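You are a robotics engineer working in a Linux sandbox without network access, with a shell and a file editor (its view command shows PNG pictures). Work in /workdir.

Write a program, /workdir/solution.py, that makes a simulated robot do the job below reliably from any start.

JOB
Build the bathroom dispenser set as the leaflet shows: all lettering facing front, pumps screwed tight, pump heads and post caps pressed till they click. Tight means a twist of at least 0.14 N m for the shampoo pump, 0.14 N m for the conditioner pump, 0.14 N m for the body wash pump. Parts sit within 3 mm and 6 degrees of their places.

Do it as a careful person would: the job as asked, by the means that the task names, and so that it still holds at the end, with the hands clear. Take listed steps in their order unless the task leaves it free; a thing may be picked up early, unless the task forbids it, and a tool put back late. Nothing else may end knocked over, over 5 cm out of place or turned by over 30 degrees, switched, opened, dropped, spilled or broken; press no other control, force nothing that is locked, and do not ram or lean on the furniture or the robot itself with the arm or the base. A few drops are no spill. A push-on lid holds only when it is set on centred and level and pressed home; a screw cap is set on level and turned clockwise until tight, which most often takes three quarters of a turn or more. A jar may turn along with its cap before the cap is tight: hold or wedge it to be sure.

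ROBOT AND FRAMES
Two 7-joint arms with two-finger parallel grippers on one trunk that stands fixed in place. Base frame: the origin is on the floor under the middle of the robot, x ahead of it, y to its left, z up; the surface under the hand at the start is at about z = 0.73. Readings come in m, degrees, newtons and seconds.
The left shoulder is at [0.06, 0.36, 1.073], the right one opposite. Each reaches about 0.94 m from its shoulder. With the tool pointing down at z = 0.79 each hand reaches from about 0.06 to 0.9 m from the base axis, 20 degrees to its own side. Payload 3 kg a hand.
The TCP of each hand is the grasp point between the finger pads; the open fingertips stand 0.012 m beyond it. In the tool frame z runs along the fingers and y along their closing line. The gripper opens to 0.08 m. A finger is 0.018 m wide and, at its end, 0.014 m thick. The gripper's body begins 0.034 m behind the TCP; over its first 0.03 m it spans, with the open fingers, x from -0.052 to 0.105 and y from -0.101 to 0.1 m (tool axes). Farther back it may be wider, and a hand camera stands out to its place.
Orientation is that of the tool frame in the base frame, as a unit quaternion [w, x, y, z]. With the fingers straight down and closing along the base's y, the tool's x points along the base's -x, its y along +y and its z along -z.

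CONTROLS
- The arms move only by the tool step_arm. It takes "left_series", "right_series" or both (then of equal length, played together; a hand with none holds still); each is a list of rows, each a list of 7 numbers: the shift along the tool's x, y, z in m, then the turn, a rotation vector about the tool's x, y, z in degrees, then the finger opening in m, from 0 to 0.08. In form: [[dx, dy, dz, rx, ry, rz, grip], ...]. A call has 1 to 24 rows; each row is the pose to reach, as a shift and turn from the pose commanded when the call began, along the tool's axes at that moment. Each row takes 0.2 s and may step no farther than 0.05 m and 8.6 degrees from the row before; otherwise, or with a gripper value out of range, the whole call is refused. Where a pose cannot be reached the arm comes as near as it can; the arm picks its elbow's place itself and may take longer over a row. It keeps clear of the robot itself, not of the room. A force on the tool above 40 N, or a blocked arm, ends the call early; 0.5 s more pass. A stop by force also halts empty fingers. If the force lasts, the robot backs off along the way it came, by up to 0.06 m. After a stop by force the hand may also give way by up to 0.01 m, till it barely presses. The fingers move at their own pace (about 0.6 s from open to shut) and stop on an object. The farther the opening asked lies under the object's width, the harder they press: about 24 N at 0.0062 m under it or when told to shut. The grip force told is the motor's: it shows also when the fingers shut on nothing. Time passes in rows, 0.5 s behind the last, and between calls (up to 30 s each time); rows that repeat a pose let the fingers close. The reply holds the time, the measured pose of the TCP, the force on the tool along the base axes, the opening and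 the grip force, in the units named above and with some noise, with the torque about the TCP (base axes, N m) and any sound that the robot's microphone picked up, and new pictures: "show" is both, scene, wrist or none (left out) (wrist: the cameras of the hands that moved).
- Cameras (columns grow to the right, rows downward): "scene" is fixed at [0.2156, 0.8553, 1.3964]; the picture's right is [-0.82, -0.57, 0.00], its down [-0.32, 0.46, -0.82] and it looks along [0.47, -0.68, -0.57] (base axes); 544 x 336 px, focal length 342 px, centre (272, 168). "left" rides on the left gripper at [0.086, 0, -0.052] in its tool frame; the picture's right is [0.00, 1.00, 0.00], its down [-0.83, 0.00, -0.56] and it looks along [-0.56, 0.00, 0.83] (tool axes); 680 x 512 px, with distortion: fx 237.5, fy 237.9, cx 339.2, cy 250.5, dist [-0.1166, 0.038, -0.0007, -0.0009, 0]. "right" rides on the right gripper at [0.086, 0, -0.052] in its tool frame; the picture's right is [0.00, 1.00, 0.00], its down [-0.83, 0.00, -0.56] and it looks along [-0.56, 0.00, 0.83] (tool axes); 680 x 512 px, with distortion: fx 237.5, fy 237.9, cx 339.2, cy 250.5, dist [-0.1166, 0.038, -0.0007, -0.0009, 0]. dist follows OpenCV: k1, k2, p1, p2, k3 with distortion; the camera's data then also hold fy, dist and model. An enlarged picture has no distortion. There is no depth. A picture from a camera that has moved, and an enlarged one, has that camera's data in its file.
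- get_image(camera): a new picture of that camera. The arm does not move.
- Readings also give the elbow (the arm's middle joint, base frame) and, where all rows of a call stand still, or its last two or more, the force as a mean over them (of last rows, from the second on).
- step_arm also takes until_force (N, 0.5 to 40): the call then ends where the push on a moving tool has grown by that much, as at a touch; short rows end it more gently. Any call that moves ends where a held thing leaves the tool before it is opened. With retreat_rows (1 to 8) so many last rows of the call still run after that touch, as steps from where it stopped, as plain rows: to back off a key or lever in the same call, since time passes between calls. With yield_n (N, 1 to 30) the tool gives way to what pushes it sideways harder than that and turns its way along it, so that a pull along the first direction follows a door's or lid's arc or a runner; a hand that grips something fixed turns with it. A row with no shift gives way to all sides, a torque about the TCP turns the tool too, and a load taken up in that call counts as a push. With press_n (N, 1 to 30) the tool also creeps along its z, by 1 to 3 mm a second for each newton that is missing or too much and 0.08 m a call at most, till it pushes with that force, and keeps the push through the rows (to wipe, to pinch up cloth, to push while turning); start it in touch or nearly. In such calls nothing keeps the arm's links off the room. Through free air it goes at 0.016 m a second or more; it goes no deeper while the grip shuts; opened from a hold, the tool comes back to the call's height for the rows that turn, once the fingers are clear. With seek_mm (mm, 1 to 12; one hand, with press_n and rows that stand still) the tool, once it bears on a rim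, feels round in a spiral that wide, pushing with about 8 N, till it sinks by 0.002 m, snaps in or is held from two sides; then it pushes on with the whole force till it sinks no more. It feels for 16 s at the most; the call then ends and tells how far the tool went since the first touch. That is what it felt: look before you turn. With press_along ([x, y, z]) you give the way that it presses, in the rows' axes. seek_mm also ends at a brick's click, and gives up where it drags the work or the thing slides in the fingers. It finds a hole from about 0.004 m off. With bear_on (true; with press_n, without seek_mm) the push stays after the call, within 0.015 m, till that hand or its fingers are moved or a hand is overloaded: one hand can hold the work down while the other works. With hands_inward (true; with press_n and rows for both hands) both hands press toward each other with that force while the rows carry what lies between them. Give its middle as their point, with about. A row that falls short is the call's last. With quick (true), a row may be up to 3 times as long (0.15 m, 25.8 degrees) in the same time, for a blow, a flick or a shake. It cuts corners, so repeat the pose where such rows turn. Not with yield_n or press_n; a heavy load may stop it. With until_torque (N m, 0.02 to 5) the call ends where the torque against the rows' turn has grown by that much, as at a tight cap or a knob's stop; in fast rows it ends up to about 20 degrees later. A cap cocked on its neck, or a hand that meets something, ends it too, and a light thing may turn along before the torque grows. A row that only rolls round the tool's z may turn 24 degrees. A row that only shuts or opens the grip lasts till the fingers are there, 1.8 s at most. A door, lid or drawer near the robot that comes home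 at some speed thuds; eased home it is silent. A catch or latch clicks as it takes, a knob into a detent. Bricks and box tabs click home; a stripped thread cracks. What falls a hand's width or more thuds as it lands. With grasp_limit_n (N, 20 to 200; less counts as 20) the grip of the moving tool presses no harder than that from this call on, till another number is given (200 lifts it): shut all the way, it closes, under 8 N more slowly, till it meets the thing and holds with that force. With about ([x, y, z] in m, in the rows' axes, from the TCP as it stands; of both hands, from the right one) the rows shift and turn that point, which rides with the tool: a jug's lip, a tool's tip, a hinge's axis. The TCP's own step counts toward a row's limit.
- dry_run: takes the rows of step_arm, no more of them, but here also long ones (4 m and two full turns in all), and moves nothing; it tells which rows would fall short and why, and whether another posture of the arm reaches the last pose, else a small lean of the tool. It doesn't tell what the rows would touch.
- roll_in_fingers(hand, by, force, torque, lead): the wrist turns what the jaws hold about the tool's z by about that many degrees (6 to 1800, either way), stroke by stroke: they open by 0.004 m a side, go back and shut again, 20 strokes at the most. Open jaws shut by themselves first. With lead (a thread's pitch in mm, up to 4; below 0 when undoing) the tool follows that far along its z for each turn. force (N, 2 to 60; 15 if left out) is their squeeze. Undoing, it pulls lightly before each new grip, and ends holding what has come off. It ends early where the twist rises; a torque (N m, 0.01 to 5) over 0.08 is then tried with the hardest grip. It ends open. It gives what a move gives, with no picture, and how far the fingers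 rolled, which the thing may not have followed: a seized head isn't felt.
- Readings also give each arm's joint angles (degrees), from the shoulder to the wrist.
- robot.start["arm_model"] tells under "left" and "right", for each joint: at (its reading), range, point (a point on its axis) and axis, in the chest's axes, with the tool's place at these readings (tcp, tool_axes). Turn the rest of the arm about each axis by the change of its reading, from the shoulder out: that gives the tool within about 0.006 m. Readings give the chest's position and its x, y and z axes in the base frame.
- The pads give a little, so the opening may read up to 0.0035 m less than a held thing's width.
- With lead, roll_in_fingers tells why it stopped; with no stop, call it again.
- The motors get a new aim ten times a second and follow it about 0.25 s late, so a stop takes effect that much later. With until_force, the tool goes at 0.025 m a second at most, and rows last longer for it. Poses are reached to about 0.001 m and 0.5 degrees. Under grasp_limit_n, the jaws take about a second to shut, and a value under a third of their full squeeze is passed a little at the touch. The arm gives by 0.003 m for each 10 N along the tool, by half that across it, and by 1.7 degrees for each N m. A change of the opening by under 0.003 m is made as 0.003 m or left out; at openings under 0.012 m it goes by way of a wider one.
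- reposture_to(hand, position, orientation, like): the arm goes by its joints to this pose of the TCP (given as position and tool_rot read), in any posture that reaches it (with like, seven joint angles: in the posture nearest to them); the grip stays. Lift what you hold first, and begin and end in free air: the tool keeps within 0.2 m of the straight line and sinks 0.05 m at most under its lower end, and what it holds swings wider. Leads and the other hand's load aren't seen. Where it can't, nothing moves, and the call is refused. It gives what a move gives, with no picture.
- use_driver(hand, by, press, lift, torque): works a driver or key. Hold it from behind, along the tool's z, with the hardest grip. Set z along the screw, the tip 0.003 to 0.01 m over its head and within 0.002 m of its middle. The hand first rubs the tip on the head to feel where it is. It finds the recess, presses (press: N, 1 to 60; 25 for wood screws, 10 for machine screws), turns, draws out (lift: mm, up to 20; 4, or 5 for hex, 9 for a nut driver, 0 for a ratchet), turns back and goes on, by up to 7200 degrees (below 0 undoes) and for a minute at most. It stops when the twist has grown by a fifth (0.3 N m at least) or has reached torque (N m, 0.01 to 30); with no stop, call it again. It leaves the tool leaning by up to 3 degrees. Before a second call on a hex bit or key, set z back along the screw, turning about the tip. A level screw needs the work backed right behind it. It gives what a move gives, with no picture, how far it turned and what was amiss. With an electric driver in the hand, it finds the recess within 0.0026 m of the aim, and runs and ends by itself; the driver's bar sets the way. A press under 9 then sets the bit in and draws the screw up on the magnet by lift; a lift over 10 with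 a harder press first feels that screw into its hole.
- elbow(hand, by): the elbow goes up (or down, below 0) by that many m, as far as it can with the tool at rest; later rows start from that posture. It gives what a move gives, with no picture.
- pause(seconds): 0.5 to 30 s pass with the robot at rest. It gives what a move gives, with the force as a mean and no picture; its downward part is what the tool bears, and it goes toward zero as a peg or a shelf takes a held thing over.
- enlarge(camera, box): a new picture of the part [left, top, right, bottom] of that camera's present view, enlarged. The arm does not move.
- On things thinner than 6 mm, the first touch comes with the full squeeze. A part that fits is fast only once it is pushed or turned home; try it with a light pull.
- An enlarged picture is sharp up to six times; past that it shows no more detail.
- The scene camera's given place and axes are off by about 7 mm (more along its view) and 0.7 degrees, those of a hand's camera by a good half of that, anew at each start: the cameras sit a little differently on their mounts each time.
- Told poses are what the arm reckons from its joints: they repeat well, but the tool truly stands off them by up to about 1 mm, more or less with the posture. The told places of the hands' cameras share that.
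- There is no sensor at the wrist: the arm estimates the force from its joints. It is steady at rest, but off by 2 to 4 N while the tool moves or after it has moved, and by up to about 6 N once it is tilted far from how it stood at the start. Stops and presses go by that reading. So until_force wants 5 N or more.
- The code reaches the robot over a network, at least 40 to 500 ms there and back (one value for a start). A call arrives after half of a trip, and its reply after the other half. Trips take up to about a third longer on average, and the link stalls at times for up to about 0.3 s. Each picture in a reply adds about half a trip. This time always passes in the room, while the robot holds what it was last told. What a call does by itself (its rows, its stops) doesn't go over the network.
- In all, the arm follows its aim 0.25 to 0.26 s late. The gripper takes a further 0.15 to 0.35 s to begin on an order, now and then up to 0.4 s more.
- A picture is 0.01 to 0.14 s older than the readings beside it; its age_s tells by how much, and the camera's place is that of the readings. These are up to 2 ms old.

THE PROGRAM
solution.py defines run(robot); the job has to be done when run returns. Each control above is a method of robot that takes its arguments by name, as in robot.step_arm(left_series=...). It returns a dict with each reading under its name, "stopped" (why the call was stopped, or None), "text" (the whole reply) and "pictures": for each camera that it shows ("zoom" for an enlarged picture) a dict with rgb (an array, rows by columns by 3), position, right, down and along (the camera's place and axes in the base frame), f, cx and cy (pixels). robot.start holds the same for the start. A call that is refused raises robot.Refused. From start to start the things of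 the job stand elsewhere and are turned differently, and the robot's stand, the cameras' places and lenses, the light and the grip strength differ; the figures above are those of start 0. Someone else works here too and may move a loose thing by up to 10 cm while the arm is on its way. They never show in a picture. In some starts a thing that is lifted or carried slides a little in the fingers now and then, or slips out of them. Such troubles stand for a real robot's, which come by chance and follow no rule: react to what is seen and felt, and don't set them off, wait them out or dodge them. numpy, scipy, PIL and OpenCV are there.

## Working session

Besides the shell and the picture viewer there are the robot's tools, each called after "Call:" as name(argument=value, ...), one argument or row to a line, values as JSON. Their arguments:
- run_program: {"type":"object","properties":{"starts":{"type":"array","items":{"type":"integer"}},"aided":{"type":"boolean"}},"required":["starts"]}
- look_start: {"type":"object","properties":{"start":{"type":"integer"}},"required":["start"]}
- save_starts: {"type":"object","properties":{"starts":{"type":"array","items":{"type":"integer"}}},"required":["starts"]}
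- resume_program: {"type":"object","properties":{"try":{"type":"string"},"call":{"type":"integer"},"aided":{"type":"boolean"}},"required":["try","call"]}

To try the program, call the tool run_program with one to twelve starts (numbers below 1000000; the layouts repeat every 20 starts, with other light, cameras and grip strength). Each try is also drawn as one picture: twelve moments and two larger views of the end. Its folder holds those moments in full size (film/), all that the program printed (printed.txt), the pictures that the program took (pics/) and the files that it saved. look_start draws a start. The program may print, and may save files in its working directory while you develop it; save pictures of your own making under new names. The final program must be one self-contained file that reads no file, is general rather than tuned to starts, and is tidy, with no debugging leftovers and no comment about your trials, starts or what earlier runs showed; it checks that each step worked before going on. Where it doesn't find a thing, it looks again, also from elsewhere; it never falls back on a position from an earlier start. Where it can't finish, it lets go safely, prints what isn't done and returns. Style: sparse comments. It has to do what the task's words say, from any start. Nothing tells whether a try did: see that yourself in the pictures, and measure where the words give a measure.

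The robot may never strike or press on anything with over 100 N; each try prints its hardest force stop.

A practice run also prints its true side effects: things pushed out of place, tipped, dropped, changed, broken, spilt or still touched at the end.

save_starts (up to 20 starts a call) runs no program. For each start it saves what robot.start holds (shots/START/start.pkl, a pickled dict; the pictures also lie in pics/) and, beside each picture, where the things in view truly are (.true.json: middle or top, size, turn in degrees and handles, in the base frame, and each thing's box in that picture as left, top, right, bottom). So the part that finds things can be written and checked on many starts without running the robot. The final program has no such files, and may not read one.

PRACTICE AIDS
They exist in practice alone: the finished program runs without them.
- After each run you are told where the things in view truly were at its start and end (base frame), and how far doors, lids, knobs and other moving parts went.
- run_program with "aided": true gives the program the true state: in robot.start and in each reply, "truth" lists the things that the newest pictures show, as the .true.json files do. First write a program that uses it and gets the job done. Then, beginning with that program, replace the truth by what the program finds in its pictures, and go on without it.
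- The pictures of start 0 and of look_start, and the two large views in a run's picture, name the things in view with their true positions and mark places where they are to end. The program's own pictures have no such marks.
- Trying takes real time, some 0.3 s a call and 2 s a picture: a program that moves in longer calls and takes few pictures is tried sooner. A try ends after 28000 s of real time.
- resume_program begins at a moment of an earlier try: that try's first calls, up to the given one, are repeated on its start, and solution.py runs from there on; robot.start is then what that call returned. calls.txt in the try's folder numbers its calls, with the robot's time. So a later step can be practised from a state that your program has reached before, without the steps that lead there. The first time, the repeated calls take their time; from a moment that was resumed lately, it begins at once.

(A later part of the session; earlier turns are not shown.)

```bash
cd /workdir/dev && cat p2_parts.py p3_arm.py
```

```text
# ---------------------------------------------------------------- the parts (mm, origin under the middle, front toward -y)

PITCH, POCKET_Y, FLOOR, SLOT_Y, POST_X, POST_TOP, PIN_TOP = 62.0, 16.0, 10.0, -41.0, 106.0, 108.7, 128.0
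SEAT, CAP_SEAT, PUMP_SEAT, HEAD_SEAT, LEAD = 12.0, 116.3, 121.0, 147.5, 3.0


def stand_shape():
    s = Shape(4).box(0, 0, 0, FLOOR, 240, 100, foot=0.3)
    s.box(0, 16.3, FLOOR, 34.6, 182.4, 57.6).box(0, SLOT_Y, FLOOR, 19.3, 180.2, 10.9)
    for x in (-PITCH, 0, PITCH):
        s.window(x, POCKET_Y, 34.6, 50.4, 50.4).window(x, SLOT_Y, 19.3, 51.9, 5.6)
    for x in (-POST_X, POST_X):
        s.tube(x, POCKET_Y, FLOOR, POST_TOP, 5.9).tube(x, POCKET_Y, POST_TOP, PIN_TOP - 0.6, 3.95, 1.3)
    return s


def bottle_shape(w=48, h=96.0, rv=5.5, rt=5.5, rb=5.5, neck=11.55, top=121.9, bore=8.35):
    s = Shape(2.5).box(0, 0, 0, h - 0.5, w - 1, w - 1, 6, weight=0).tube(0, 0, h + 4, top, neck).ring(0, 0, top, bore)
    for out, along in ((EX, EY), (EY, -EX), (-EX, -EY), (-EY, EX)):
        corner = (out + along) * (w / 2 - rv)
        s.line(corner + 5 * EZ, corner + (h - 6) * EZ, out, along, rv)
        for z, up, r, weight in ((h - rt, EZ, rt, 1.5), (rb, -EZ, rb, 0.6)):
            middle = out * (w / 2 - r) + z * EZ
            s.line(middle - 19 * along, middle + 19 * along, out, up, r, weight)
    return s


def bar_shape(l=240, w=40, t=8, big=13.0, small=4.8):
    s = Shape(3).box(0, 0, 0, t, l, w, foot=0.5)
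    for x, radius in ((-POST_X, small), (-PITCH, big), (0, big), (PITCH, big), (POST_X, small)):
        s.ring(x, 0, t, radius)
    return s


def cap_shape(r=9, h=15, top=19, r2=5):
    s = Shape(1).tube(0, 0, 0, h, r, foot=0.6)
    s.tubes.append(np.array([0, 0, h, top - 0.1, r2]) * MM)
    return s.ring(0, 0, top, r2)


def head_shape(r=12, z0=8.8, z1=20.4, f=2.8, skirt=8.8, l=35.8, w=8.1, s0=12.8, s1=18.1):
    s = Shape(1.2).tube(0, 0, z0, z1, r, f, foot=1).tube(0, 0, 0, z0, skirt, top=0, foot=0.5)
    return s.box(0, -(l + 8) / 2, s0, s1, w, l - 8, 1.0, foot=1)


def pump_shape(r=15.53, h=16, r0=15.86, stem=4.55, top=36.8, r1=3.5, c=1.5, tube=2.7):
    s = Shape(1.5).tube(0, 0, 0, h, r, 0.6).ring(0, 0, 0, r0, -1, 1, weight=0.6)
    s.tube(0, 0, h, top - c, stem, top=0).ring(0, 0, top, r1)
    return s.tube(0, 0, -84, 0, tube, top=0, weight=0.2)


def plate_shape(l=50, t=4, h=28):
    s = Shape(1.2).box(0, 0, 0, h, l, t, foot=0.3)
    for stripe in (24.4, 25.55):
        s.line((-21, -t / 2, stripe), (21, -t / 2, stripe), -EY, -EY, weight=0.5)
    return s


def pump_rack_shape(l=190, w=44, z0=92, z1=100, bw=64, bh=10, wall=10):
    s = Shape(4).box(0, 0, z0, z1, l, w, foot=0.5).box(0, 0, 0, bh, l, bw, foot=0.3)
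    return s.box(-(l - wall) / 2, 0, bh, z0, wall, w).box((l - wall) / 2, 0, bh, z0, wall, w)


def plate_rack_shape(l=230, w=34, h=11, slot=5.2):
    s = Shape(4).box(0, 0, 0, h, l, w, foot=0.3)
    return s.line((-l / 2, slot / 2, h), (l / 2, slot / 2, h)).line((-l / 2, -slot / 2, h), (l / 2, -slot / 2, h))


def bar_rest_shape(x=74, t=10, w=50, h=12, spine=12, sh=5):
    return Shape(2).box(-x, 0, 0, h, t, w).box(x, 0, 0, h, t, w).box(0, 0, 0, sh, 2 * x, spine)


STAND, BOTTLE, BAR, CAP, HEAD = stand_shape(), bottle_shape(), bar_shape(), cap_shape(), head_shape()
PUMP, PLATE, PUMP_RACK, PLATE_RACK, BAR_REST = pump_shape(), plate_shape(), pump_rack_shape(), plate_rack_shape(), bar_rest_shape()
LEAFLET, LEAFLET_LEAN = Shape(100).box(0, 30, 0, 314, 421, 60), frame(R=rot(-EX * np.radians(29)))


# ---------------------------------------------------------------- the arms

HOVER = 55 * MM


def finger_edges(opening):
    """Edges of the two fingers as the hand camera sees them, in the tool frame."""
    shape = Shape(0.7)
    for a, b in (((7.40, 2.5, 10.67), (7.40, 7.0, 10.67)), ((-9.00, 1.5, -5.40), (-9.00, 6.0, -5.40)),
                 ((9.12, 9.36, -4.8), (8.89, 9.45, 7.7)), ((7.0, 7.92, -6.25), (-7.0, 7.93, -6.24)),
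                 ((8.93, 14.38, -3.8), (8.73, 14.42, 7.2)), ((9.09, 16.34, -7.34), (9.89, 21.63, -16.41)),
                 ((-9.16, 8.99, -7.58), (-9.83, 14.08, -16.54))):
        for side in (-1, 1):
            shape.line(*[(x, side * (opening * 500 + y), z) for x, y, z in (a, b)], EX, EX)
    return shape


@functools.lru_cache(maxsize=None)
def hand_screen(opening):
    """The parts of the hand that hide things from its own camera."""
    shape, half = Shape(100).box(0, 0, -100, -33, 46, 206), opening * 500
    for side in (-1, 1):
        shape.box(0, side * (half + 7.5), -7, 12.5, 20, 16).box(0, side * (half + 15), -20, -6, 22, 18)
        shape.box(0, side * (half + 21), -35, -19, 23, 16)
    return shape


def skin(x0, x1, y0, y1, z0, z1, step, radius=0.0):
    """Balls on the faces of a box (mm in, m out)."""
    axes = [np.linspace(a, b, int(np.ceil(abs(b - a) / step)) + 1) for a, b in ((x0, x1), (y0, y1), (z0, z1))]
    grid = np.stack(np.meshgrid(*axes, radius, indexing='ij'), -1)[:, :, :, 0]
    shell = np.ones(grid.shape[:3], bool)
    shell[1:-1, 1:-1, 1:-1] = False
    return grid[shell] * MM


@functools.lru_cache(maxsize=None)
def hand_skin(opening):
    """Balls on the hand's surface, in the tool frame."""
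    half = opening * 500
    parts = [skin(-21, 21, -101, 101, -100, -35.5, 8, 3), skin(-28, 28, -100, 100, -140, -100, 14, 5),
             skin(-51, -28, -16, 16, -85, -47, 8, 3), skin(71, 104, -15, 15, -67, -35, 7, 3),
             skin(22, 70, -6, 6, -100, -55, 12, 3)]
    turn = np.linspace(0, 2 * np.pi, 24, endpoint=False)
    for z, radius in ((-100, 42), (-115, 42), (-130, 42), (-150, 44), (-180, 50), (-220, 55), (-270, 55)):
        parts.append(np.array([(radius * np.cos(a), radius * np.sin(a), z, 8) for a in turn]) * MM)
    for side in (-1, 1):
        for y0, y1, z0, z1 in ((0, 14.5, -6, 11.5), (8, 22, -18, -12), (14, 28, -34, -26)):
            parts.append(skin(-9, 9, side * (half + y0), side * (half + y1), z0, z1, 5))
    return np.concatenate(parts)


def loaded_hand(opening, shape, held):
    edges = shape.table[::2]
    return np.concatenate([hand_skin(round(opening, 3)), np.c_[apply(held, edges[:, :3]), edges[:, 12]]])


def closing_yaw(T):
    return np.degrees(np.arctan2(-T[0, 1], T[1, 1]))


class Arm:
    """One arm. aim is the pose last commanded, pose the one last measured."""

    def __init__(self, robot, side):
        self.robot, self.side, self.sign = robot, side, 1 if side == 'left' else -1
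        start, self.sounds = robot.start, ''
        self.note(start)
        self.aim, self.samples = self.pose, 3
        self.opening, self.fingers, self.calibrated = round(self.width, 3), None, False
        self.load = self.held = self.source = None
        self.home = mm(480, self.sign * 450, 1090) @ DOWN
        self.shoulder = np.array(start['chest position']) + start['arm_model'][side]['point'][0]
        pic = start['pictures'][side]
        self.lens = Lens(inv(self.pose) @ frame(pic['position'], camera_axes(pic)))
        self.matrix = np.array([[pic['f'], 0, pic['cx']], [0, pic.get('fy', pic['f']), pic['cy']], [0, 0, 1]])
        self.dist = np.array(pic.get('dist', np.zeros(5)), float)
        self.size = np.array(pic['rgb'].shape[1::-1])

    def note(self, reply):
        def read(name):
            return np.array(reply[f'{self.side}_{name}'], float)

        self.pose = frame(read('position'), Rotation.from_quat(np.roll(read('tool_rot'), -1)).as_matrix())
        self.force, self.torque, self.joints = read('wrist_force'), read('torque'), read('joint angles')
        self.width, self.squeeze = float(read('gripper_width')), float(read('gripper_force'))
        self.sounds += reply.get('heard', '')
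        return reply

    def resync(self):
        self.aim, self.samples = self.pose, 0

    # ---- reach

    def bearing(self, T):
        d = T[:3, 3] - 0.2 * T[:3, 2] - self.shoulder
        return np.degrees(np.arctan2(d[1], d[0]))

    def roll(self, T):
        """How far the last joint stands from the middle of its range at this pose."""
        return wrap(closing_yaw(T) - self.bearing(T) + 45 * self.sign)

    def stretch(self, T):
        """Distance from the shoulder to the wrist."""
        d = T[:3, 3] - 0.207 * T[:3, 2] - self.shoulder
        along = d @ T[:3, 2]
        return np.hypot(along, np.linalg.norm(d - along * T[:3, 2]) - 0.088)

    def slack(self, T):
        """Room left before a limit of the arm; below zero the pose is out of reach."""
        stretch = self.stretch(T)
        return min((0.708 - stretch) / 0.04, (stretch - 0.2) / 0.05, (156 - abs(self.roll(T))) / 20)

    def within_reach(self, T):
        """T, shifted toward the shoulder or away from it as far as needed."""
        inward = unit((self.shoulder - T[:3, 3]) * (1, 1, 0))
        for _ in range(30):
            stretch = self.stretch(T)
            if 0.25 < stretch < 0.7:
                break
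            T = frame((0.01 if stretch > 0.5 else -0.01) * inward) @ T
        return T

    def hover(self, T):
        """Where the hand stands before it goes to T, and after it leaves."""
        return self.within_reach(T @ frame(-HOVER * EZ))

    def balls(self):
        return loaded_hand(self.width, self.load.shape, self.held) if self.load else hand_skin(round(self.width, 3))

    # ---- motion

    def line(self, start, goal, step=0.045, eased=True):
        """Poses from start to goal, turning the way that the last joint allows."""
        yaws = [self.roll(T) + self.bearing(T) - 45 * self.sign for T in (start, goal)]
        leans = [rot(-EZ * np.radians(yaw)) @ T[:3, :3] for yaw, T in zip(yaws, (start, goal))]
        swing = rotvec(leans[0].T @ leans[1])
        shift = goal[:3, 3] - start[:3, 3]
        size = max(np.linalg.norm(shift) / step, (abs(yaws[1] - yaws[0]) + np.degrees(np.linalg.norm(swing))) / 8.2)
        eased = eased and size > 0.6
        count = max(1, int(np.ceil(size * (1.5 if eased else 1))))
        s = np.arange(1, count + 1) / count
        return [frame(start[:3, 3] + k * shift,
                      rot(EZ * np.radians(yaws[0] + k * (yaws[1] - yaws[0]))) @ leans[0] @ rot(k * swing))
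                for k in (s * s * (3 - 2 * s) if eased else s)]

    def rows(self, poses):
        back = inv(self.aim)
        return [[round(float(v), 5) for v in (*D[:3, 3], *np.degrees(rotvec(D[:3, :3])), self.opening)]
                for D in (back @ T for T in poses)]

    def play(self, poses, **options):
        """Runs through the poses. Returns why it stopped, or None."""
        for first in range(0, len(poses), 21):
            chunk, width = poses[first:first + 21], self.width
            stopped = self.note(self.robot.step_arm(**{self.side + '_series': self.rows(chunk)}, **options))['stopped']
            self.aim = chunk[-1]
            if stopped:
                self.resync()
            if self.load and (self.width < width - 6 * MM or self.squeeze < 4):
                part, self.load = self.load, None
                raise Trouble(f'the {part.name} slipped out of the fingers')
            if stopped:
                return stopped
        return None

    def path(self, goals, step, eased=True):
        poses = [self.aim]
        for goal in goals:
            if max(np.array(apart(poses[-1], goal)) / (1e-4, 0.02)) > 1:
                poses += self.line(poses[-1], goal, step, eased)
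        return poses[1:] + [poses[-1]] * 3

    def go(self, *goals, step=0.045):
        """Moves through free air by straight lines and comes to rest."""
        stopped = self.play(self.path(goals, step))
        if stopped:
            raise Trouble(f'the {self.side} arm was stopped: {stopped}')
        off, turn = apart(self.pose, self.aim)
        if off > 0.008 or turn > 2.5:
            self.resync()
            raise Trouble(f'the {self.side} arm fell short by {off / MM:.0f} mm and {turn:.0f} degrees')
        if abs(self.force[2]) < 8:
            self.samples = min(self.samples + 1, 6)
            D = inv(self.aim) @ self.pose
            self.aim = nudged(self.aim, np.concatenate([D[:3, 3], rotvec(D[:3, :3])]) / self.samples)

    def feel(self, *goals, step=0.005, force=8):
        """Moves slowly. Returns whether a touch has stopped it."""
        stopped = self.play(self.path(goals, step, eased=False), until_force=force)
        note('felt', None, None, f'{apart(self.pose, goals[-1])[0] / MM:.1f} left', np.round(self.force, 1))
        return bool(stopped)

    def grip(self, opening, **options):
        self.opening = float(np.clip(opening, 0, 0.08))
        self.play([self.aim] * 4, **options)

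    def rest(self, seconds=0.5):
        self.note(self.robot.pause(seconds=seconds))

    def unwind(self):
        """Brings the arm back to its usual posture if the shoulder has swung round."""
        if max(abs(self.joints[0]), abs(self.joints[2])) > 95 or abs(self.joints[4]) > 70:
            like = [-self.sign * self.bearing(self.aim), 5, 0, 125, 0, 55, self.sign * self.roll(self.aim) - 45]
            x, y, z, w = Rotation.from_matrix(self.aim[:3, :3]).as_quat()
            try:
                self.note(self.robot.reposture_to(hand=self.side, position=self.aim[:3, 3].tolist(),
                                                  orientation=[float(v) for v in (w, x, y, z)],
                                                  like=[float(v) for v in like]))
            except self.robot.Refused:
                return
            self.samples = 2

    # ---- seeing

    def look(self, points=None, box=None):
        """An enlarged picture of the box, or of the part of the view that holds the points."""
        if box is None:
            Q = apply(inv(nudged(self.pose @ self.lens.mount, self.lens.error)), points)
            Q = np.c_[np.clip(Q[:, :2] / np.maximum(Q[:, 2:], 0.01), -1.7, 1.7), np.ones(len(Q))]
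            uv = cv2.projectPoints(Q, ZERO, ZERO, self.matrix, self.dist)[0].reshape(-1, 2)
            low, high = np.clip(uv.min(0), 0, self.size), np.clip(uv.max(0), 0, self.size)
            half = self.size / 2 * np.clip(((high - low + 8) / self.size).max(), 1 / 6, 1)
            middle = np.clip((low + high) / 2, half, self.size - half)
            box = [*(middle - half), *(middle + half)]
        reply = self.robot.enlarge(camera=self.side, box=[int(round(v)) for v in box])
        return View(reply['pictures']['zoom'], self.lens, self.pose[:3, 3], self.width)

    def sight_fingers(self):
        """Ties the camera's place to the fingers that it sees."""
        view = self.look(box=[170, 290, 510, 440])
        shape, view.opening = finger_edges(view.opening), None
        T = search(shape, [view.tool @ mm(z=z) for z in np.arange(-15, 15.1, 1.5)], [view], 14, 0.8)[0][1]
        T, _ = fit(shape, T, [view], (1, 1, 1, 0, 0, 0), (1, 0.7, 0.5, 0.4))
        self.lens.error[:3] -= view.told[:3, :3].T @ (T[:3, 3] - view.tool[:3, 3])
        self.fingers = Sight(shape, view.tool, [view], (3e-4, 3e-4, 0, 0, 0, 0))

    def facing(self, point, distance, yaw, pitch=0.0, off=15.0):
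        """Tool pose that has the point at this distance from the camera, off degrees above its axis."""
        T = mm(yaw=yaw, pitch=pitch) @ DOWN
        camera = T @ self.lens.mount
        ray = camera[:3, :3] @ (0, -np.sin(np.radians(off)), np.cos(np.radians(off)))
        return frame(point - distance * ray - camera[:3, 3]) @ T

    def eye(self, T):
        return (T @ self.lens.mount)[:3, 3]

    def would_see(self, T, point):
        x, y, z = apply(inv(T @ self.lens.mount), point)
        return abs(x) < 0.9 * z and -0.8 * z < y < 0.2 * z
```

```bash
cd /workdir/dev && cat p4_scene.py
```

```text
# ---------------------------------------------------------------- the things of the job

# Tints against the table's: log red/green, log blue/green, their tolerance, least and most log brightness.
TABLE, DARK, LIGHT = (0, 0, 0.05, -0.8, 0.5), (0.125, -0.07, 0.06, -4, -0.25), (0.135, -0.1, 0.075, -0.5, 2)
GOLD, WOOD = (0.27, -0.65, 0.3, -2, 2), (0.36, -0.45, 0.14, -1.5, 1)
BROWN, GREEN = (0.62, -0.45, 0.24, -4, -0.3), (-0.14, -0.38, 0.13, -2, 0.3)
SILVER, GLARE = (0.125, -0.07, 0.08, -0.1, 2), (0.125, -0.07, 0.7)


Grasp = collections.namedtuple('Grasp', 'dislike pose width')


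def grasps(width, z, yaws=(0,), pitches=(0,), y=0.0, ahead=0.0, dislike=0.0):
    """Tool poses in a part's frame; ahead is away from the camera's side, and a pitch above zero raises the camera."""
    return [Grasp(dislike + abs(pitch) / 40, mm(0, y, z, yaw) @ mm(ahead, pitch=pitch) @ DOWN, width * MM)
            for pitch in pitches for yaw in yaws]


class Thing:
    """Lengths are in millimetres, angles in degrees; a symmetry of 0 means round."""
    patch = None    # length, width and heights of a level area of its colour
    outline = 360   # symmetry of its outline
    symmetry = 360  # symmetry that its place allows
    rest = 0.0      # its height over the table
    draw = 10.0     # lift that takes it clear of where it is kept
    depth = 0.0     # how far it goes into its place
    rim = None      # the last part of that way, which is a close fit, if not all of it
    proud = 0.0     # how far over its place it rests till it is pressed or screwed
    drop = 0.0      # how far over its place it is let go
    aside = 0.0     # how far it is held aside so as not to hide the stand
    face = None     # its lettering: half width, y, lowest and highest z
    slots = ()      # where it keeps parts

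    def __init__(self, name, colour, goal=None, host=None):
        self.name, self.colour, self.goal, self.host = name, colour, goal, host
        self.pose, self.rack, self.placed, self.fronts = None, None, False, [0]

    def solid(self):
        return self.shape, self.pose

    def is_at(self, T):
        return (self.pose is not None and apart(self.pose, T)[0] < 5 * MM
                and (not self.outline or abs(wrap(yaw_of(T) - yaw_of(self.pose), self.outline)) < 12))


class Stand(Thing):
    shape, patch, draw = STAND, (240, 100, 5), 15.0
    grasps = (grasps(57.6, 32, (0, 180), (15, 22), y=16.3) + grasps(57.6, 32, (0, 180), y=16.3, ahead=24, dislike=1.0)
              + grasps(57.6, 32, (0, 180), y=16.3, ahead=38, dislike=1.5))


class Bottle(Thing):
    shape, patch, outline, depth, aside, face = BOTTLE, (46, 46, 70, 17), 90, 23.0, 60.0, (10, -24, 46, 78)
    grasps = grasps(48, 92.5, (0, 180, 90, 270), (0, -15, 15, -30, 30))


class Bar(Thing):
    shape, patch, outline, symmetry, rest, depth, aside = BAR, (240, 40, 17), 180, 180, 12.0, 25.5, 110.0
    grasps = grasps(40, 11) + grasps(40, 13, pitches=(-15, 15))


class Cap(Thing):
    shape, patch, outline, symmetry, depth, proud = CAP, (16, 16, 5), 0, 0, 11.5, 1.5
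    grasps = grasps(18, 16) + grasps(18, 17, pitches=(-20, 20, 35), dislike=0.4)


class Pump(Thing):
    shape, outline, symmetry, draw, depth, rim, proud = PUMP, 0, 0, 100.0, 97.0, 13.0, 6.0
    grasps = grasps(31, 15)


class Head(Thing):
    shape, patch, depth, proud = HEAD, (22, 22, 17), 10.5, 6.5
    grasps = (grasps(24, 17, (90,)) + grasps(24, 17, (62, 118, 270, 242, 298), dislike=0.15)
              + grasps(47.8, 17, (0, 180), (0, -20, 20), y=-11.9, dislike=0.5)
              + grasps(24, 18, (90, 270, 62, 118, 242, 298), (-20, 20, 35), dislike=0.4))


class Plate(Thing):
    shape, outline, draw, depth, face = PLATE, 180, 25.0, 7.3, (18, -2, 12, 24)
    grasps = [Grasp(abs(pitch + 26) / 20, mm(0, 0, 23.3, 90, pitch) @ mm(z=12) @ DOWN, 50 * MM) for pitch in (-26, -23, -30)]


class PumpRack(Thing):
    shape, patch, outline = PUMP_RACK, (190, 44, 5, 96), 180
    slots = [mm(58.3 * k, 0, 100) for k in (-1, 0, 1)]
    tops = np.array([(11 * np.cos(a), 11 * np.sin(a), 16) for a in np.arange(0, 6.2, 0.2)]) * MM


class PlateRack(Thing):
    shape, patch, outline = PLATE_RACK, (230, 34, 5), 180
    slots = [mm(82 * k, 0, 4) for k in (-1, 0, 1)]
    tops = np.array([(x, 0, 27) for x in range(-20, 21, 2)]) * MM


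class BarRest(Thing):
    shape = BAR_REST


def turns(period, step):
    return np.arange(0, period, step) if period else [0]


def twins(T, symmetry):
    """The poses that are the same as T to a thing of this symmetry."""
    return [T @ mm(yaw=a) for a in range(0, 360, symmetry or 20)]


# ---------------------------------------------------------------- finding them

def tint(rgb):
    log = np.log(rgb + 6.0)
    return np.stack([log[..., 0] - log[..., 1], log[..., 2] - log[..., 1], log.mean(-1)], -1)


def tints(view, P):
    rgb = sample(view.tone(), view.project(P))
    return np.where(rgb.min(-1, keepdims=True) > 242, GLARE, tint(rgb) - view.lens.table)


def is_colour(t, colour):
    a, b, tolerance, low, high = colour
    return (np.hypot(t[..., 0] - a, t[..., 1] - b) < tolerance) & (t[..., 2] > low) & (t[..., 2] < high)


def table_tint(views, level):
    """The tint of the table, the bluest large surface ahead of the robot."""
    P = np.array([(x, y, level) for x in np.arange(0.45, 0.85, 0.01) for y in np.arange(-0.4, 0.4, 0.01)])
    t = np.concatenate([tint(sample(v.tone(), v.project(P[v.shows(P)]))) for v in views])
    blue = t[:, 1] - t[:, 0]
    return np.median(t[np.abs(blue - np.percentile(blue, 85)) < 0.05], 0)


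def nearest(views, point, count=3):
    showing = [view for view in views if view.shows(point[None], 25)[0]]
    return sorted(showing, key=lambda view: np.linalg.norm(view.eye() - point))[:count]


def face_points(face, T):
    half, y, low, high = face
    return apply(T, np.array([[(x, y, z) for x in np.arange(-half, half + 1)] for z in np.arange(low, high + 1)]) * MM)


def faces(eye, face, T, others):
    """How squarely the face shows from eye; 0 where it is hidden."""
    P = face_points(face, T)[::4, ::4].reshape(-1, 3)
    if any(shape.hides(apply(inv(O), P), apply(inv(O), eye)).any() for shape, O in others):
        return 0.0
    return max(0.0, unit(eye - P.mean(0)) @ -T[:3, 1])


def lettering(view, face, T):
    """Contrast of fine detail on the face."""
    tone = np.log(sample(view.tone(), view.project(face_points(face, T))).mean(-1) + 14)
    return (ndimage.gaussian_filter(tone, 0.8) - ndimage.gaussian_filter(tone, 2.5))[3:-3, 3:-3].std()


class Plan:
    """The table from above, cell by cell, as the survey pictures show it."""
    CELL, CORNER, SIZE = 3 * MM, np.array([0.22, -0.75]), (300, 510)

    def __init__(self, views, level):
        self.views, self.level, self._layers, self.known = views, level, {}, []
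        self.cells = np.stack(np.meshgrid(*map(np.arange, self.SIZE), indexing='ij'), -1) * self.CELL + self.CORNER
        self.unexplained = [np.ones(v.size[::-1], np.uint8) for v in views]
        self.open = np.ones(self.SIZE, bool)

    def inside(self, T, length, width):
        Q = (self.cells - T[:2, 3]) @ rot(EZ * np.radians(yaw_of(T)))[:2, :2]
        return (np.abs(Q) < np.array([length, width]) * MM / 2).all(-1)

    def explain(self, shape, T):
        """Leaves the pixels of a known thing out of later searches."""
        self.known.append((shape, T))
        for view, mask in zip(self.views, self.unexplained):
            for hull in shape.hulls:
                P = apply(T, hull + 2.5 * MM * np.sign(hull - hull.mean(0)))
                if apply(inv(view.pose()), P)[:, 2].min() > 0.02:
                    cv2.fillConvexPoly(mask, cv2.convexHull(np.int32(view.project(P).round())), 0)

    def share(self, height, colour, other=False):
        """For each cell, the share of the views that show the colour (or any other) at this height over it."""
        if height not in self._layers:
            P = np.c_[self.cells.reshape(-1, 2), np.full(np.prod(self.SIZE), self.level + height * MM)]
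            seen = [(v, np.nonzero(v.shows(P, hand=False))[0]) for v in self.views]
            self._layers[height] = [(i, np.int32(v.project(P[i]).round()), tints(v, P[i])) for v, i in seen]
        votes, count = np.zeros((2, np.prod(self.SIZE)), np.float32)
        for (i, uv, t), mask in zip(self._layers[height], self.unexplained):
            free = mask[uv[:, 1], uv[:, 0]]
            votes[i] += free * (is_colour(t, colour) != other)
            count[i] += free
        return (votes / np.maximum(count, 1.2)).reshape(self.SIZE)

    def peaks(self, image, template, radius, yaws, keep):
        """Where template(x, y) fits the image best: (score, x, y, yaw)."""
        ticks = np.arange(-int(radius * MM / self.CELL), int(radius * MM / self.CELL) + 1) * self.CELL / MM
        u, v = np.meshgrid(ticks, ticks, indexing='ij')
        scores = []
        for a in np.radians(yaws):
            kernel = np.float32(template(u * np.cos(a) + v * np.sin(a), v * np.cos(a) - u * np.sin(a)))
            scores.append(cv2.filter2D(np.float32(image), -1, kernel / kernel[kernel > 0].sum()))
        best, turn = np.max(scores, 0), np.argmax(scores, 0)
        found = []
        while len(found) < keep and best.max() > 0.25:
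            i = np.unravel_index(best.argmax(), best.shape)
            found.append((best[i], *(self.cells[i] / MM), yaws[turn[i]]))
            best[np.linalg.norm(self.cells - self.cells[i], axis=-1) < 1.5 * radius * MM] = 0
        return found

    def find_table(self):
        """The middle of the table's top and its size."""
        blobs, _ = ndimage.label(ndimage.binary_opening(self.share(0, TABLE) > 0.2, iterations=3))
        top = self.cells[blobs == 1 + np.bincount(blobs.ravel())[1:].argmax()]
        middle, size, angle = cv2.minAreaRect((top / MM).astype(np.float32))
        return mm(*middle, self.level / MM, wrap(angle, 90)), np.array(size if abs(wrap(angle, 180)) < 45 else size[::-1])

    def find_leaflet(self):
        """The foot of the leaflet, by the piece of the table that it covers, or None."""
        def template(x, y):
            inner, outer = (abs(x) < 210) & (y > 0) & (y < 130), (abs(x) < 235) & (y > -25) & (y < 130)
            return inner - 1.5 * (outer & ~inner)

        covered = (self.share(0, TABLE) <= 0.2) & self.open
        for score, x, y, yaw in self.peaks(covered, template, 270, np.arange(-110, -69), 1):
            if score > 0.6:
                return mm(x, y, self.level / MM, yaw)
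        return None

    def find(self, thing):
        """The thing's pose by its colour and outline, or None."""
        length, width, *heights = thing.patch
        image = self.open * self.share(heights[0], thing.colour)
        for height in heights:
            image *= self.share(height, TABLE, other=True) ** 2
        long = length > width

        def template(x, y):
            return (np.maximum(abs(x / length), abs(y / width)) if long else np.hypot(x, y) / length) < 0.5

        best = (1.0, None)
        for score, x, y, yaw in self.peaks(image, template, 0.6 * length, turns(180 * long, 4), 7):
            yaws = [yaw + a + d for a in turns(thing.outline, 180) for d in range(-6, 7, 2)] if long else turns(thing.outline, 9)
            poses = [mm(x, y, self.level / MM + thing.rest, a) for a in yaws]
            views = nearest(self.views, poses[0][:3, 3])
            if views and score + 0.9 > best[0]:
                T = search(thing.shape, poses, views, 6 + length / 16, 2, self.known)[0][1]
                T, share = fit(thing.shape, T, views, reach=(3, 2, 1.5), others=self.known)
                note('cand', thing, T, score, share)
                best = max(best, (score + share, T), key=lambda pair: pair[0])
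        return best[1]

    def find_in(self, rack):
        """Poses and tints of what stands in a rack's slots, fronts taken to face the robot."""
        T = min(twins(rack.pose, 180), key=lambda T: -T[0, 1])
        poses = [T @ slot for slot in rack.slots]
        return [(P, np.median(np.concatenate([tints(v, apply(P, rack.tops)) for v in nearest(self.views, P[:3, 3])]), 0))
                for P in poses]
```

```bash
cd /workdir/dev && cat p5_bench.py p6_plan.py
```

```text
# ---------------------------------------------------------------- the bench: what is where, and how to get there

CLOSE = (2, 1.5, 1, 0.7, 0.5)


class Bench:
    ROOM = 20 * MM

    def __init__(self, robot):
        self.robot, self.level = robot, 0.73
        self.arms = [Arm(robot, 'right'), Arm(robot, 'left')]
        self.stand = Stand('stand', DARK)
        names, xs = ('shampoo', 'conditioner', 'body wash'), (-PITCH, 0, PITCH)
        self.bottles = [Bottle(f'{n} bottle', c, mm(x, POCKET_Y, SEAT))
                        for n, c, x in zip(names, (BROWN, GREEN, LIGHT), xs)]
        self.bar = Bar('lock bar', LIGHT, mm(0, POCKET_Y, POST_TOP))
        self.caps = [Cap(f'{n} post cap', DARK, mm(x, POCKET_Y, CAP_SEAT))
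                     for n, x in (('left', -POST_X), ('right', POST_X))]
        self.pumps = [Pump(f'{n} pump', c, mm(x, POCKET_Y, PUMP_SEAT), host)
                      for n, c, x, host in zip(names, (GOLD, DARK, SILVER), xs, self.bottles)]
        self.heads = [Head(f'{n} pump head', c, mm(x, POCKET_Y, HEAD_SEAT), host)
                      for n, c, x, host in zip(names, (GOLD, DARK, SILVER), xs, self.pumps)]
        self.plates = [Plate(f'{n} name plate', c, mm(x, SLOT_Y, SEAT))
                       for n, c, x in zip(names, (BROWN, GREEN, LIGHT), xs)]
        self.plates[1].drop = 5.7
        self.pump_rack, self.plate_rack = PumpRack('pump rack', WOOD), PlateRack('plate rack', WOOD)
        self.bar_rest = BarRest('rest', WOOD)
        self.parts = [*self.bottles, self.bar, *self.caps, *self.pumps, *self.heads, *self.plates[::2], self.plates[1]]
        self.things = [self.pump_rack, self.stand, *self.bottles, self.plate_rack, self.bar, *self.heads, *self.caps,
                       *self.pumps, *self.plates, self.bar_rest]
        self.table = self.table_size = self.leaflet = None
        self.fixtures, self.views, self.surveys = [], [], 0

    # ---- room

    def solids(self, *but):
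        held = [arm.load for arm in self.arms]
        return self.fixtures + [t.solid() for t in self.things if t.pose is not None and t not in (*but, *held)]

    def gaps(self, balls, T, solids, most=ROOM):
        return np.array([shape.gap(balls, inv(O) @ T, most) for shape, O in solids])

    def move_stand(self, T):
        """Notes a new pose of the stand and of what is on it."""
        for part in self.parts:
            if part.placed:
                part.pose = T @ inv(self.stand.pose) @ part.pose
        self.stand.pose = T

    def ceiling(self):
        """A height over all loose things, wherever they may have been moved."""
        return max([self.level + 0.14] + [apply(T, shape.corners())[:, 2].max() for shape, T in self.solids()[len(self.fixtures):]]) + 0.012

    def route(self, arm, start, goal, balls, solids, floor):
        """The lowest way from start to goal that keeps clear and crosses above floor, as poses to pass, or None.
        The last three are its way down from that height."""
        ends = [(0.7 * self.gaps(balls, T, solids, 0.03) - 1.5 * MM, T[:2, 3]) for T in (start, goal)]
        widening = 0.15 * (np.arange(len(solids)) > 0)

        def clear(T):
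            needs = [gaps + widening * np.linalg.norm(T[:2, 3] - place) for gaps, place in ends]
            return (self.gaps(balls, T, solids) >= np.minimum(np.minimum(*needs), 0.75 * self.ROOM)).all()

        def above_floor(T):
            return raised(T, max(0, floor - apply(T, balls[:, :3])[:, 2].min()))

        for lift, out in itertools.product(np.arange(0, 0.3, 0.02), (0, 0.08)):
            a, d = start @ frame(-EZ * out), goal @ frame(-EZ * out)
            b, c = (raised(T, max(above_floor(a)[2, 3], above_floor(d)[2, 3]) + lift - T[2, 3]) for T in (a, d))
            pivots = (c[:3, 3], b[:3, 3], (b + c)[:3, 3] / 2 - 0.05 * EX) if apart(b, c)[1] > 20 else ()
            for turn in [[]] + [[frame(p, b[:3, :3]), frame(p, c[:3, :3])] for p in pivots]:
                vias = [arm.within_reach(T) for T in (a, b, *turn, c, above_floor(d), d)] + [goal]
                path = [T for p, q in zip([start] + vias, vias) for T in arm.line(p, q, 0.02, eased=False)]
                if all(arm.slack(T) > 0 for T in turn) and all(clear(T) for T in path[::-4] + path):
                    return vias
        return None

    def move(self, arm, goal, low=False):
        """Goes to goal over the top of all loose things, and feels its way down among them."""
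        vias = self.route(arm, arm.aim, goal, arm.balls(), self.solids(), 0.0 if low else self.ceiling())
        if vias is None:
            raise Trouble(f'no clear way for the {arm.side} arm')
        if vias[-3][2, 3] - goal[2, 3] < 0.01:
            return arm.go(*vias)
        arm.go(*vias[:-2])
        if arm.feel(*vias[-2:], step=0.012, force=10):
            raise Trouble(f'the {arm.side} hand met something on its way down')

    def travel(self, arm, goal, low=False):
        for other in self.arms:
            if other is not arm and apart(other.aim, other.home)[0] > 0.01:
                self.move(other, other.home)
        self.move(arm, goal, low)

    def viewpoints(self, arm, point, distance, off):
        """Free poses from which the hand's camera sees the point."""
        solids = self.solids()
        poses = [arm.within_reach(arm.facing(point, distance, yaw, 0, off)) for yaw in range(0, 360, 15)]
        return [T for T in poses if arm.slack(T) > 0 and arm.would_see(T, point)
                and self.gaps(arm.balls(), T, solids).min() > 0.75 * self.ROOM]

    # ---- surveying

    def survey(self):
        """Pictures of the table from each free hand, from other places than the last time."""
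        free = [arm for arm in self.arms if not arm.load]
        stops = [(500, 420), (720, 420), (720, 140), (500, 140)] + [(500, -100), (650, -100)] * (len(free) == 1)
        dx, dy, yaw = ((0, 0, 0), (-40, 50, 20), (-20, -50, -20))[self.surveys % 3]
        self.views, self.surveys = [], self.surveys + 1
        for arm in free:
            arm.opening = 0.08
            for x, y in stops:
                self.travel(arm, arm.within_reach(mm(x + dx, arm.sign * (y + dy), 1090, arm.sign * yaw) @ DOWN))
                arm.unwind()
                self.views.append(arm.look(box=[120, 0, 560, 330]))
            if arm.fingers is None:
                arm.lens.table = table_tint(self.views[-4:], self.level)
                arm.sight_fingers()

    def find_stand(self):
        """Finds the stand, with what is on it, in the survey pictures near where it was."""
        whole, T = Shape(3).include(STAND, ZERO), self.stand.pose
        for part in self.parts:
            if part.placed:
                whole.include(part.shape, part.goal[:3, 3])
        views = nearest(self.views, T[:3, 3], 4)
        for span, turn, step in ((8, 4, 2), (115, 60, 4)):
            guesses = search(whole, [T @ mm(yaw=a) for a in range(-turn, turn + 1, step)], views, span, step, keep=3)
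            found, share = max((fit(whole, G, views, reach=(4, 3, 2, 1.5)) for _, G in guesses), key=lambda pair: pair[1])
            note('found', self.stand, found, share)
            if share > 0.5:
                return self.move_stand(found)
        raise Trouble('the stand was not found')

    def take_stock(self, things):
        """Finds these things in the survey pictures."""
        plan = Plan(self.views, self.level)
        if self.table is None:
            self.table, self.table_size = plan.find_table()
        plan.open = plan.inside(self.table @ mm(-35), *(self.table_size - (76, 6)))
        if self.leaflet is None:
            self.leaflet = plan.find_leaflet()
        if self.leaflet is not None:
            plan.open &= ~plan.inside(self.leaflet @ mm(0, 150), 432, 308)
        self.furnish()
        for solid in self.solids(*things)[1:]:
            plan.explain(*solid)
        moved = []
        for thing in things:
            T = plan.find(thing)
            if T is None and thing.pose is None:
                raise Trouble(f'the {thing.name} was not found')
            if T is not None and not thing.is_at(T):
                note('found', thing, T)
                moved += [thing, *self.set_down_at(plan, thing, T)]
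            for item in (thing, *self.kept_in(thing)):
                plan.explain(*item.solid())
        for thing in moved:
            if thing.face:
                thing.fronts = list(range(0, 360, thing.outline))
                for view in self.views:
                    self.read_faces(thing, view)

    def furnish(self):
        """The table's top, which runs on into its neighbours, the wall behind it and the leaflet."""
        length, width = self.table_size
        self.table[2, 3] = self.level
        self.fixtures = [(Shape(1000).box(0, 0, -40, 0, length, 3 * width), self.table),
                         (Shape(1000).box(length / 2 + 50, 0, 0, 900, 100, 3 * width), self.table)]
        if self.leaflet is not None:
            self.fixtures.append((LEAFLET, self.leaflet @ LEAFLET_LEAN))

    def kept_in(self, rack):
        return [part for part in self.parts if part.rack is rack and part.pose is not None]

    def set_down_at(self, plan, thing, T):
        """Notes the thing's pose and that of what comes with it. Returns the parts that are new."""
        old, thing.pose = thing.pose, T
        if thing is self.bar and old is None:
            self.bar_rest.pose = T @ mm(z=-thing.rest)
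        if not thing.slots:
            return []
        if old is not None:
            thing.pose = min(twins(T, 180), key=lambda P: apart(P, old)[1])
            for part in self.kept_in(thing):
                part.pose = thing.pose @ inv(old) @ part.pose
            return []
        found, pumps = plan.find_in(thing), thing is self.pump_rack
        first = found.pop(np.argmax([t[0] - t[1] if pumps else t[0] for _, t in found]))
        found.sort(key=lambda pair: pair[1][2 if pumps else 0])
        for part, (P, _) in zip(self.pumps if pumps else self.plates, [first] + found):
            part.pose, part.rack = P, thing
        return self.kept_in(thing)

    def calibrate(self, arm):
        """Works out how the hand's camera sits, from its fingers and three sides of the stand."""
        middle = apply(self.stand.pose, 0.03 * EZ)
        poses = self.viewpoints(arm, middle, 0.27, 15)
        views = []
        for roll in (-45, 45, 120):
            self.travel(arm, min(poses, key=lambda T: abs(arm.roll(T) - arm.sign * roll)))
            arm.unwind()
            views.append(arm.look(apply(self.stand.pose, STAND.corners(0.005))))
        T = search(STAND, [self.stand.pose @ mm(yaw=a + d) for a in (0, 180) for d in (-2, 0, 2)], views, 8, 2)[0][1]
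        sight = Sight(STAND, T, views, (1, 1, 0.003, 0, 0, 1))
        refine([arm.fingers, sight], (4, 4, 3, 3, 2, 2, 1.5, 1, 0.7), arm.lens)
        sight.views = views + [v for v in self.views if v.lens is arm.lens]
        refine([arm.fingers, sight], (2, 1.5, 1.2, 0.8, 0.6, 0.5), arm.lens)
        note(f'calibrated {arm.side}', self.stand, sight.pose, sight.share, np.round(arm.lens.error * 1000, 1))
        if sight.share < 0.4:
            raise Trouble('the stand does not look as expected')
        self.stand.pose, self.level, arm.calibrated = sight.pose, sight.pose[2, 3], True

    # ---- looking closely

    def sight(self, arm, thing, spread, span, turn=0, view=None):
        """The thing's pose in a close picture, and the share of its outline that shows there."""
        T = arm.pose @ arm.held if thing is arm.load else thing.pose
        view = view or arm.look(apply(T, thing.shape.corners((span + 2) * MM)))
        others = self.solids(thing)[1:]
        if arm.load and thing is not arm.load:
            others.append((arm.load.shape, arm.pose @ arm.held))
        if span:
            yaws = np.arange(-turn, turn + 1, 3) if thing.outline else [0]
            T = search(thing.shape, [T @ mm(yaw=a) for a in yaws], [view], span, 1, others)[0][1]
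        T, share = fit(thing.shape, T, [view], np.array(spread) * (1, 1, 1, 1, 1, bool(thing.outline)), CLOSE, others)
        note('sight', thing, T, share)
        return T, share

    def locate(self, arm, thing):
        """Looks whether the thing is where it was, and notes its exact pose. Returns the picture."""
        view = arm.look(apply(thing.pose, thing.shape.corners(0.01)))
        T, share = self.sight(arm, thing, (1, 1, 4e-4, 0, 0, 1), 8, 9, view)
        if share < 0.45:
            raise Trouble(f'the {thing.name} is not where it was')
        thing.pose = T
        return view

    def read_faces(self, thing, view):
        """Rules out blank faces as the thing's front; once one is left, turns the pose to it."""
        others = self.solids(thing)[1:]
        for yaw in list(thing.fronts):
            T = thing.pose @ mm(yaw=yaw)
            quality = faces(view.eye(), thing.face, T, others) * view.scale(T[:3, 3])
            if len(thing.fronts) > 1 and quality > 330 and view.shows(face_points(thing.face, T).reshape(-1, 3)).all():
                contrast = lettering(view, thing.face, T)
                note('face', thing, T, contrast, quality)
                if contrast > 0.035:
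                    thing.fronts = [yaw]
                elif contrast < 0.018:
                    thing.fronts.remove(yaw)
        if len(thing.fronts) == 1:
            thing.pose, thing.fronts = thing.pose @ mm(yaw=thing.fronts[0]), [0]

    def find_front(self, thing):
        """Looks round the thing till its lettered face is known."""
        been = []
        while len(thing.fronts) > 1:
            middle, others = apply(thing.pose, EZ * MM * np.mean(thing.face[2:])), self.solids(thing)[1:]

            def worth(option):
                arm, T = option
                seen = [faces(arm.eye(T), thing.face, thing.pose @ mm(yaw=yaw), others) for yaw in thing.fronts]
                return np.minimum(seen, 0.35).sum() - abs(arm.roll(T)) / 1e4 - apart(arm.aim, T)[0] / 20

            options = [(arm, T) for arm in self.arms for distance in (0.2, 0.28)
                       for T in self.viewpoints(arm, middle, distance, -10) if all(apart(T, B)[1] > 20 for B in been)]
            if not options or len(been) > 4:
                raise Trouble(f'the lettering of the {thing.name} was not seen')
            arm, T = max(options, key=worth)
            been.append(T)
            arm.opening = 0.08
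            self.travel(arm, T)
            self.read_faces(thing, self.locate(arm, thing))


# ---------------------------------------------------------------- planning

OPEN_TO_TAKE, OPEN_TO_LEAVE = 12 * MM, 8 * MM
Way = collections.namedtuple('Way', 'cost arm grasp start goal')


class Planner(Bench):
    def awkwardness(self, arm, part, T, grasp, lift, play, solids):
        """How near taking or leaving the part at T comes to a limit or a solid; infinite if it can't be done."""
        tool = T @ grasp.pose
        lifted = raised(tool, lift * MM)
        slack = min(arm.slack(tool), arm.slack(lifted))
        if slack < 0:
            return np.inf
        hand, gaps, hover = hand_skin(round(grasp.width + play, 3)), np.inf, arm.hover(tool)
        solids = [solid for solid in solids if not (part.drop and solid[0] is part.shape)] + [(part.shape, T)]
        for P in (tool, (tool + hover) / 2, hover, lifted):
            gaps = np.minimum(gaps, self.gaps(hand, P, solids, 5 * MM))
            if gaps.min() < 0.3 * MM:
                return np.inf
        return (np.maximum(1 - gaps / (4 * MM), 0) ** 2).sum() + 0.5 * max(1 - slack, 0) ** 2

    def easiest(self, arm, part, T, grasp, lift, play, solids):
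        """The least awkward of the poses that are the same as T to the part, with its awkwardness."""
        best, facing = (np.inf, T), 0.0 if part.symmetry else wrap(yaw_of(self.stand.pose) + 90)
        for P in sorted(twins(T, part.symmetry), key=lambda P: abs(wrap(closing_yaw(P @ grasp.pose) - facing))):
            best = min(best, (self.awkwardness(arm, part, P, grasp, lift, play, solids), P), key=lambda pair: pair[0])
            if best[0] < 0.1:
                break
        return best

    def choose(self, part, start, goal, solids=None, arms=None, enough=0.0):
        """The best way to bring the part from start to goal with one grasp."""
        solids = solids or self.solids(part)
        best = Way(np.inf, None, None, start, goal)
        arms = arms or sorted(self.arms, key=lambda arm: arm.stretch(start @ DOWN))
        for grasp, arm in itertools.product(part.grasps, arms):
            if grasp.dislike + 0.05 < best.cost > enough:
                take, P = self.easiest(arm, part, start, grasp, part.draw, OPEN_TO_TAKE, solids)
                if grasp.dislike + take + 0.05 < best.cost:
                    leave, Q = self.easiest(arm, part, goal, grasp, part.depth + 12, OPEN_TO_LEAVE, solids)
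                    best = min(best, Way(grasp.dislike + take + leave, arm, grasp, P, Q), key=lambda way: way.cost)
        return best

    def place_of(self, part, stand=None):
        """Where the part is to be let go."""
        T = (self.stand.pose if stand is None else stand) @ part.goal
        if part.host and part.host.placed:
            T[:2, 3] = part.host.pose[:2, 3]
        return raised(T, part.drop * MM)

    def rehearse(self, stand):
        """How awkward the whole job would be with the stand at this pose."""
        poses = {thing: thing.pose for thing in self.things if thing.pose is not None} | {self.stand: stand}
        total = 0.0
        for part in self.parts:
            goal = self.place_of(part, stand)
            start = poses.pop(part, goal)
            solids = self.fixtures + [(thing.shape, T) for thing, T in poses.items()]
            cost = np.inf
            for T in twins(start, part.outline) if part.face else [start]:
                if cost > 0.7:
                    cost = min(cost, self.choose(part, T, goal, solids, enough=0.7).cost)
            if cost > 2 and part.patch:
                cost = min(cost, 2 + sum(self.choose(part, T, T, solids, enough=0.7).cost for T in (start, goal)))
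            total, poses[part] = total + np.clip(cost - 0.7, 0, 10), stand @ part.goal
        return total

    def free_spots(self, thing, poses, margin):
        """How far the thing's footprint would be from all else at each pose; zero off the table."""
        others = [t for t in self.things if t is not thing and t.pose is not None]
        P = np.concatenate([apply(t.pose, t.shape.table[::3, :3]) for t in others])
        radii = np.concatenate([t.shape.table[::3, 12] for t in others])
        if self.leaflet is not None:
            foot = apply(self.leaflet, np.arange(-0.21, 0.211, 0.01)[:, None] * EX)
            P, radii = np.concatenate([P, foot]), np.concatenate([radii, np.full(len(foot), 0.01)])
        middle, half = thing.shape.bounds
        room = []
        for T in poses:
            on_table = (np.abs(apply(inv(self.table) @ T, thing.shape.corners()))[:, :2] < self.table_size * MM / 2 - margin).all()
            beyond = np.maximum(np.abs(apply(inv(T), P) - middle) - half, 0)[:, :2]
            room.append(on_table * (np.linalg.norm(beyond, axis=1) - radii).min())
        return np.array(room)

    def carrying_cost(self, T):
        """How awkward it is to bring the stand to T, and how high it has to be lifted for that."""
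        way = self.choose(self.stand, self.stand.pose, T, enough=0.8)
        if way.arm is None:
            return np.inf
        start, goal = (raised(P @ way.grasp.pose, self.stand.draw * MM) for P in (way.start, way.goal))
        balls = loaded_hand(way.grasp.width, STAND, inv(way.grasp.pose))
        vias = self.route(way.arm, start, goal, balls, self.solids(self.stand), 0.0)
        return np.inf if vias is None else way.cost + (max(P[2, 3] for P in vias) - start[2, 3]) * (30 + abs(way.grasp.pose[0, 3]) * 1e4)

    def spot_for_stand(self):
        """The cost of the best pose in which the stand faces the robot and both hands can work on it, and that pose."""
        here = self.stand.pose
        poses = [here] + [mm(x, y, self.level / MM, yaw) for x in range(440, 701, 20) for y in range(-160, 161, 20)
                          for yaw in range(-150, -29, 10)]
        room = self.free_spots(self.stand, poses, 0.02)
        costs = np.array([(wrap(yaw_of(T) + 90) / 50) ** 2 + ((T[0, 3] - 0.52) / 0.13) ** 2 + (T[1, 3] / 0.15) ** 2
                          + 2 * apart(T, here)[0] for T in poses]) + 3 * np.maximum(1 - room / 0.05, 0) ** 2
        costs[1:][room[1:] < 0.012] = np.inf
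        costs[0] -= 1.0
        best, tried = (np.inf, here), []
        for k in np.argsort(costs):
            T = poses[k]
            if costs[k] + 0.5 >= best[0] or len(tried) > 11:
                break
            if all(apart(T, O)[0] > 0.035 or apart(T, O)[1] > 15 for O in tried):
                tried.append(T)
                cost = costs[k] + (self.carrying_cost(T) if k else 0.0)
                if cost + 0.3 < best[0]:
                    total = self.rehearse(T)
                    note('spot', self.stand, T, costs[k], room[k], cost - costs[k], total)
                    best = min(best, (cost + total, T), key=lambda pair: pair[0])
        return best

    def bottles_in_the_way(self):
        """The bottles to be set aside so that the stand can be turned, and the stand's spot."""
        poses = {bottle: bottle.pose for bottle in self.bottles}
        cost, spot = self.spot_for_stand()
        near = sorted(poses, key=lambda bottle: apart(bottle.pose, self.stand.pose)[0])
        aside = []
        for count, bottle in enumerate(near, 1):
            if cost < 4 or apart(bottle.pose, self.stand.pose)[0] > 0.25:
                break
            bottle.pose = None
            without = self.spot_for_stand()
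            if without[0] + 1.5 * (count - len(aside)) < cost:
                (cost, spot), aside = without, near[:count]
        for bottle, T in poses.items():
            bottle.pose = T
        return aside, spot

    def stopover(self, part, goal, away_from=()):
        """A free pose on the table by which the part can get to goal."""
        def reached(A, B):
            return any(max(arm.stretch(T @ part.grasps[0].pose) for T in (A, B)) < reach for arm in self.arms)

        reach = max(0.69, *(min(arm.stretch(T @ part.grasps[0].pose) for arm in self.arms) + 0.001 for T in (part.pose, goal)))
        spots = [mm(x, y, self.level / MM) for x in range(400, 781, 20) for y in range(-420, 481, 30)]
        spots = [T for T in spots if reached(part.pose, T) and reached(T, goal) and all(apart(T, O)[0] > 0.21 for O in away_from)]
        room = self.free_spots(part, spots, 0.03)
        costs = [apart(T, part.pose)[0] + 2 * max(T[0, 3] - 0.62, 0) + 8 * max(0.06 - r, 0) for T, r in zip(spots, room)]
        solids, best = self.solids(part), (np.inf, None)
        for k in [k for k in np.argsort(costs) if room[k] > 0.02][:15]:
            for yaw in turns(part.symmetry, 30):
                T = spots[k] @ mm(yaw=yaw)
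                cost = self.choose(part, T, goal, solids, enough=0.3).cost
                if cost < best[0]:
                    cost += self.choose(part, part.pose, T, solids, enough=0.3).cost
                    best = min(best, (cost, T), key=lambda pair: pair[0])
            if best[0] < 1.5:
                break
        if best[1] is None:
            raise Trouble(f'no way was found to bring the {part.name} to its place')
        return best[1]
```

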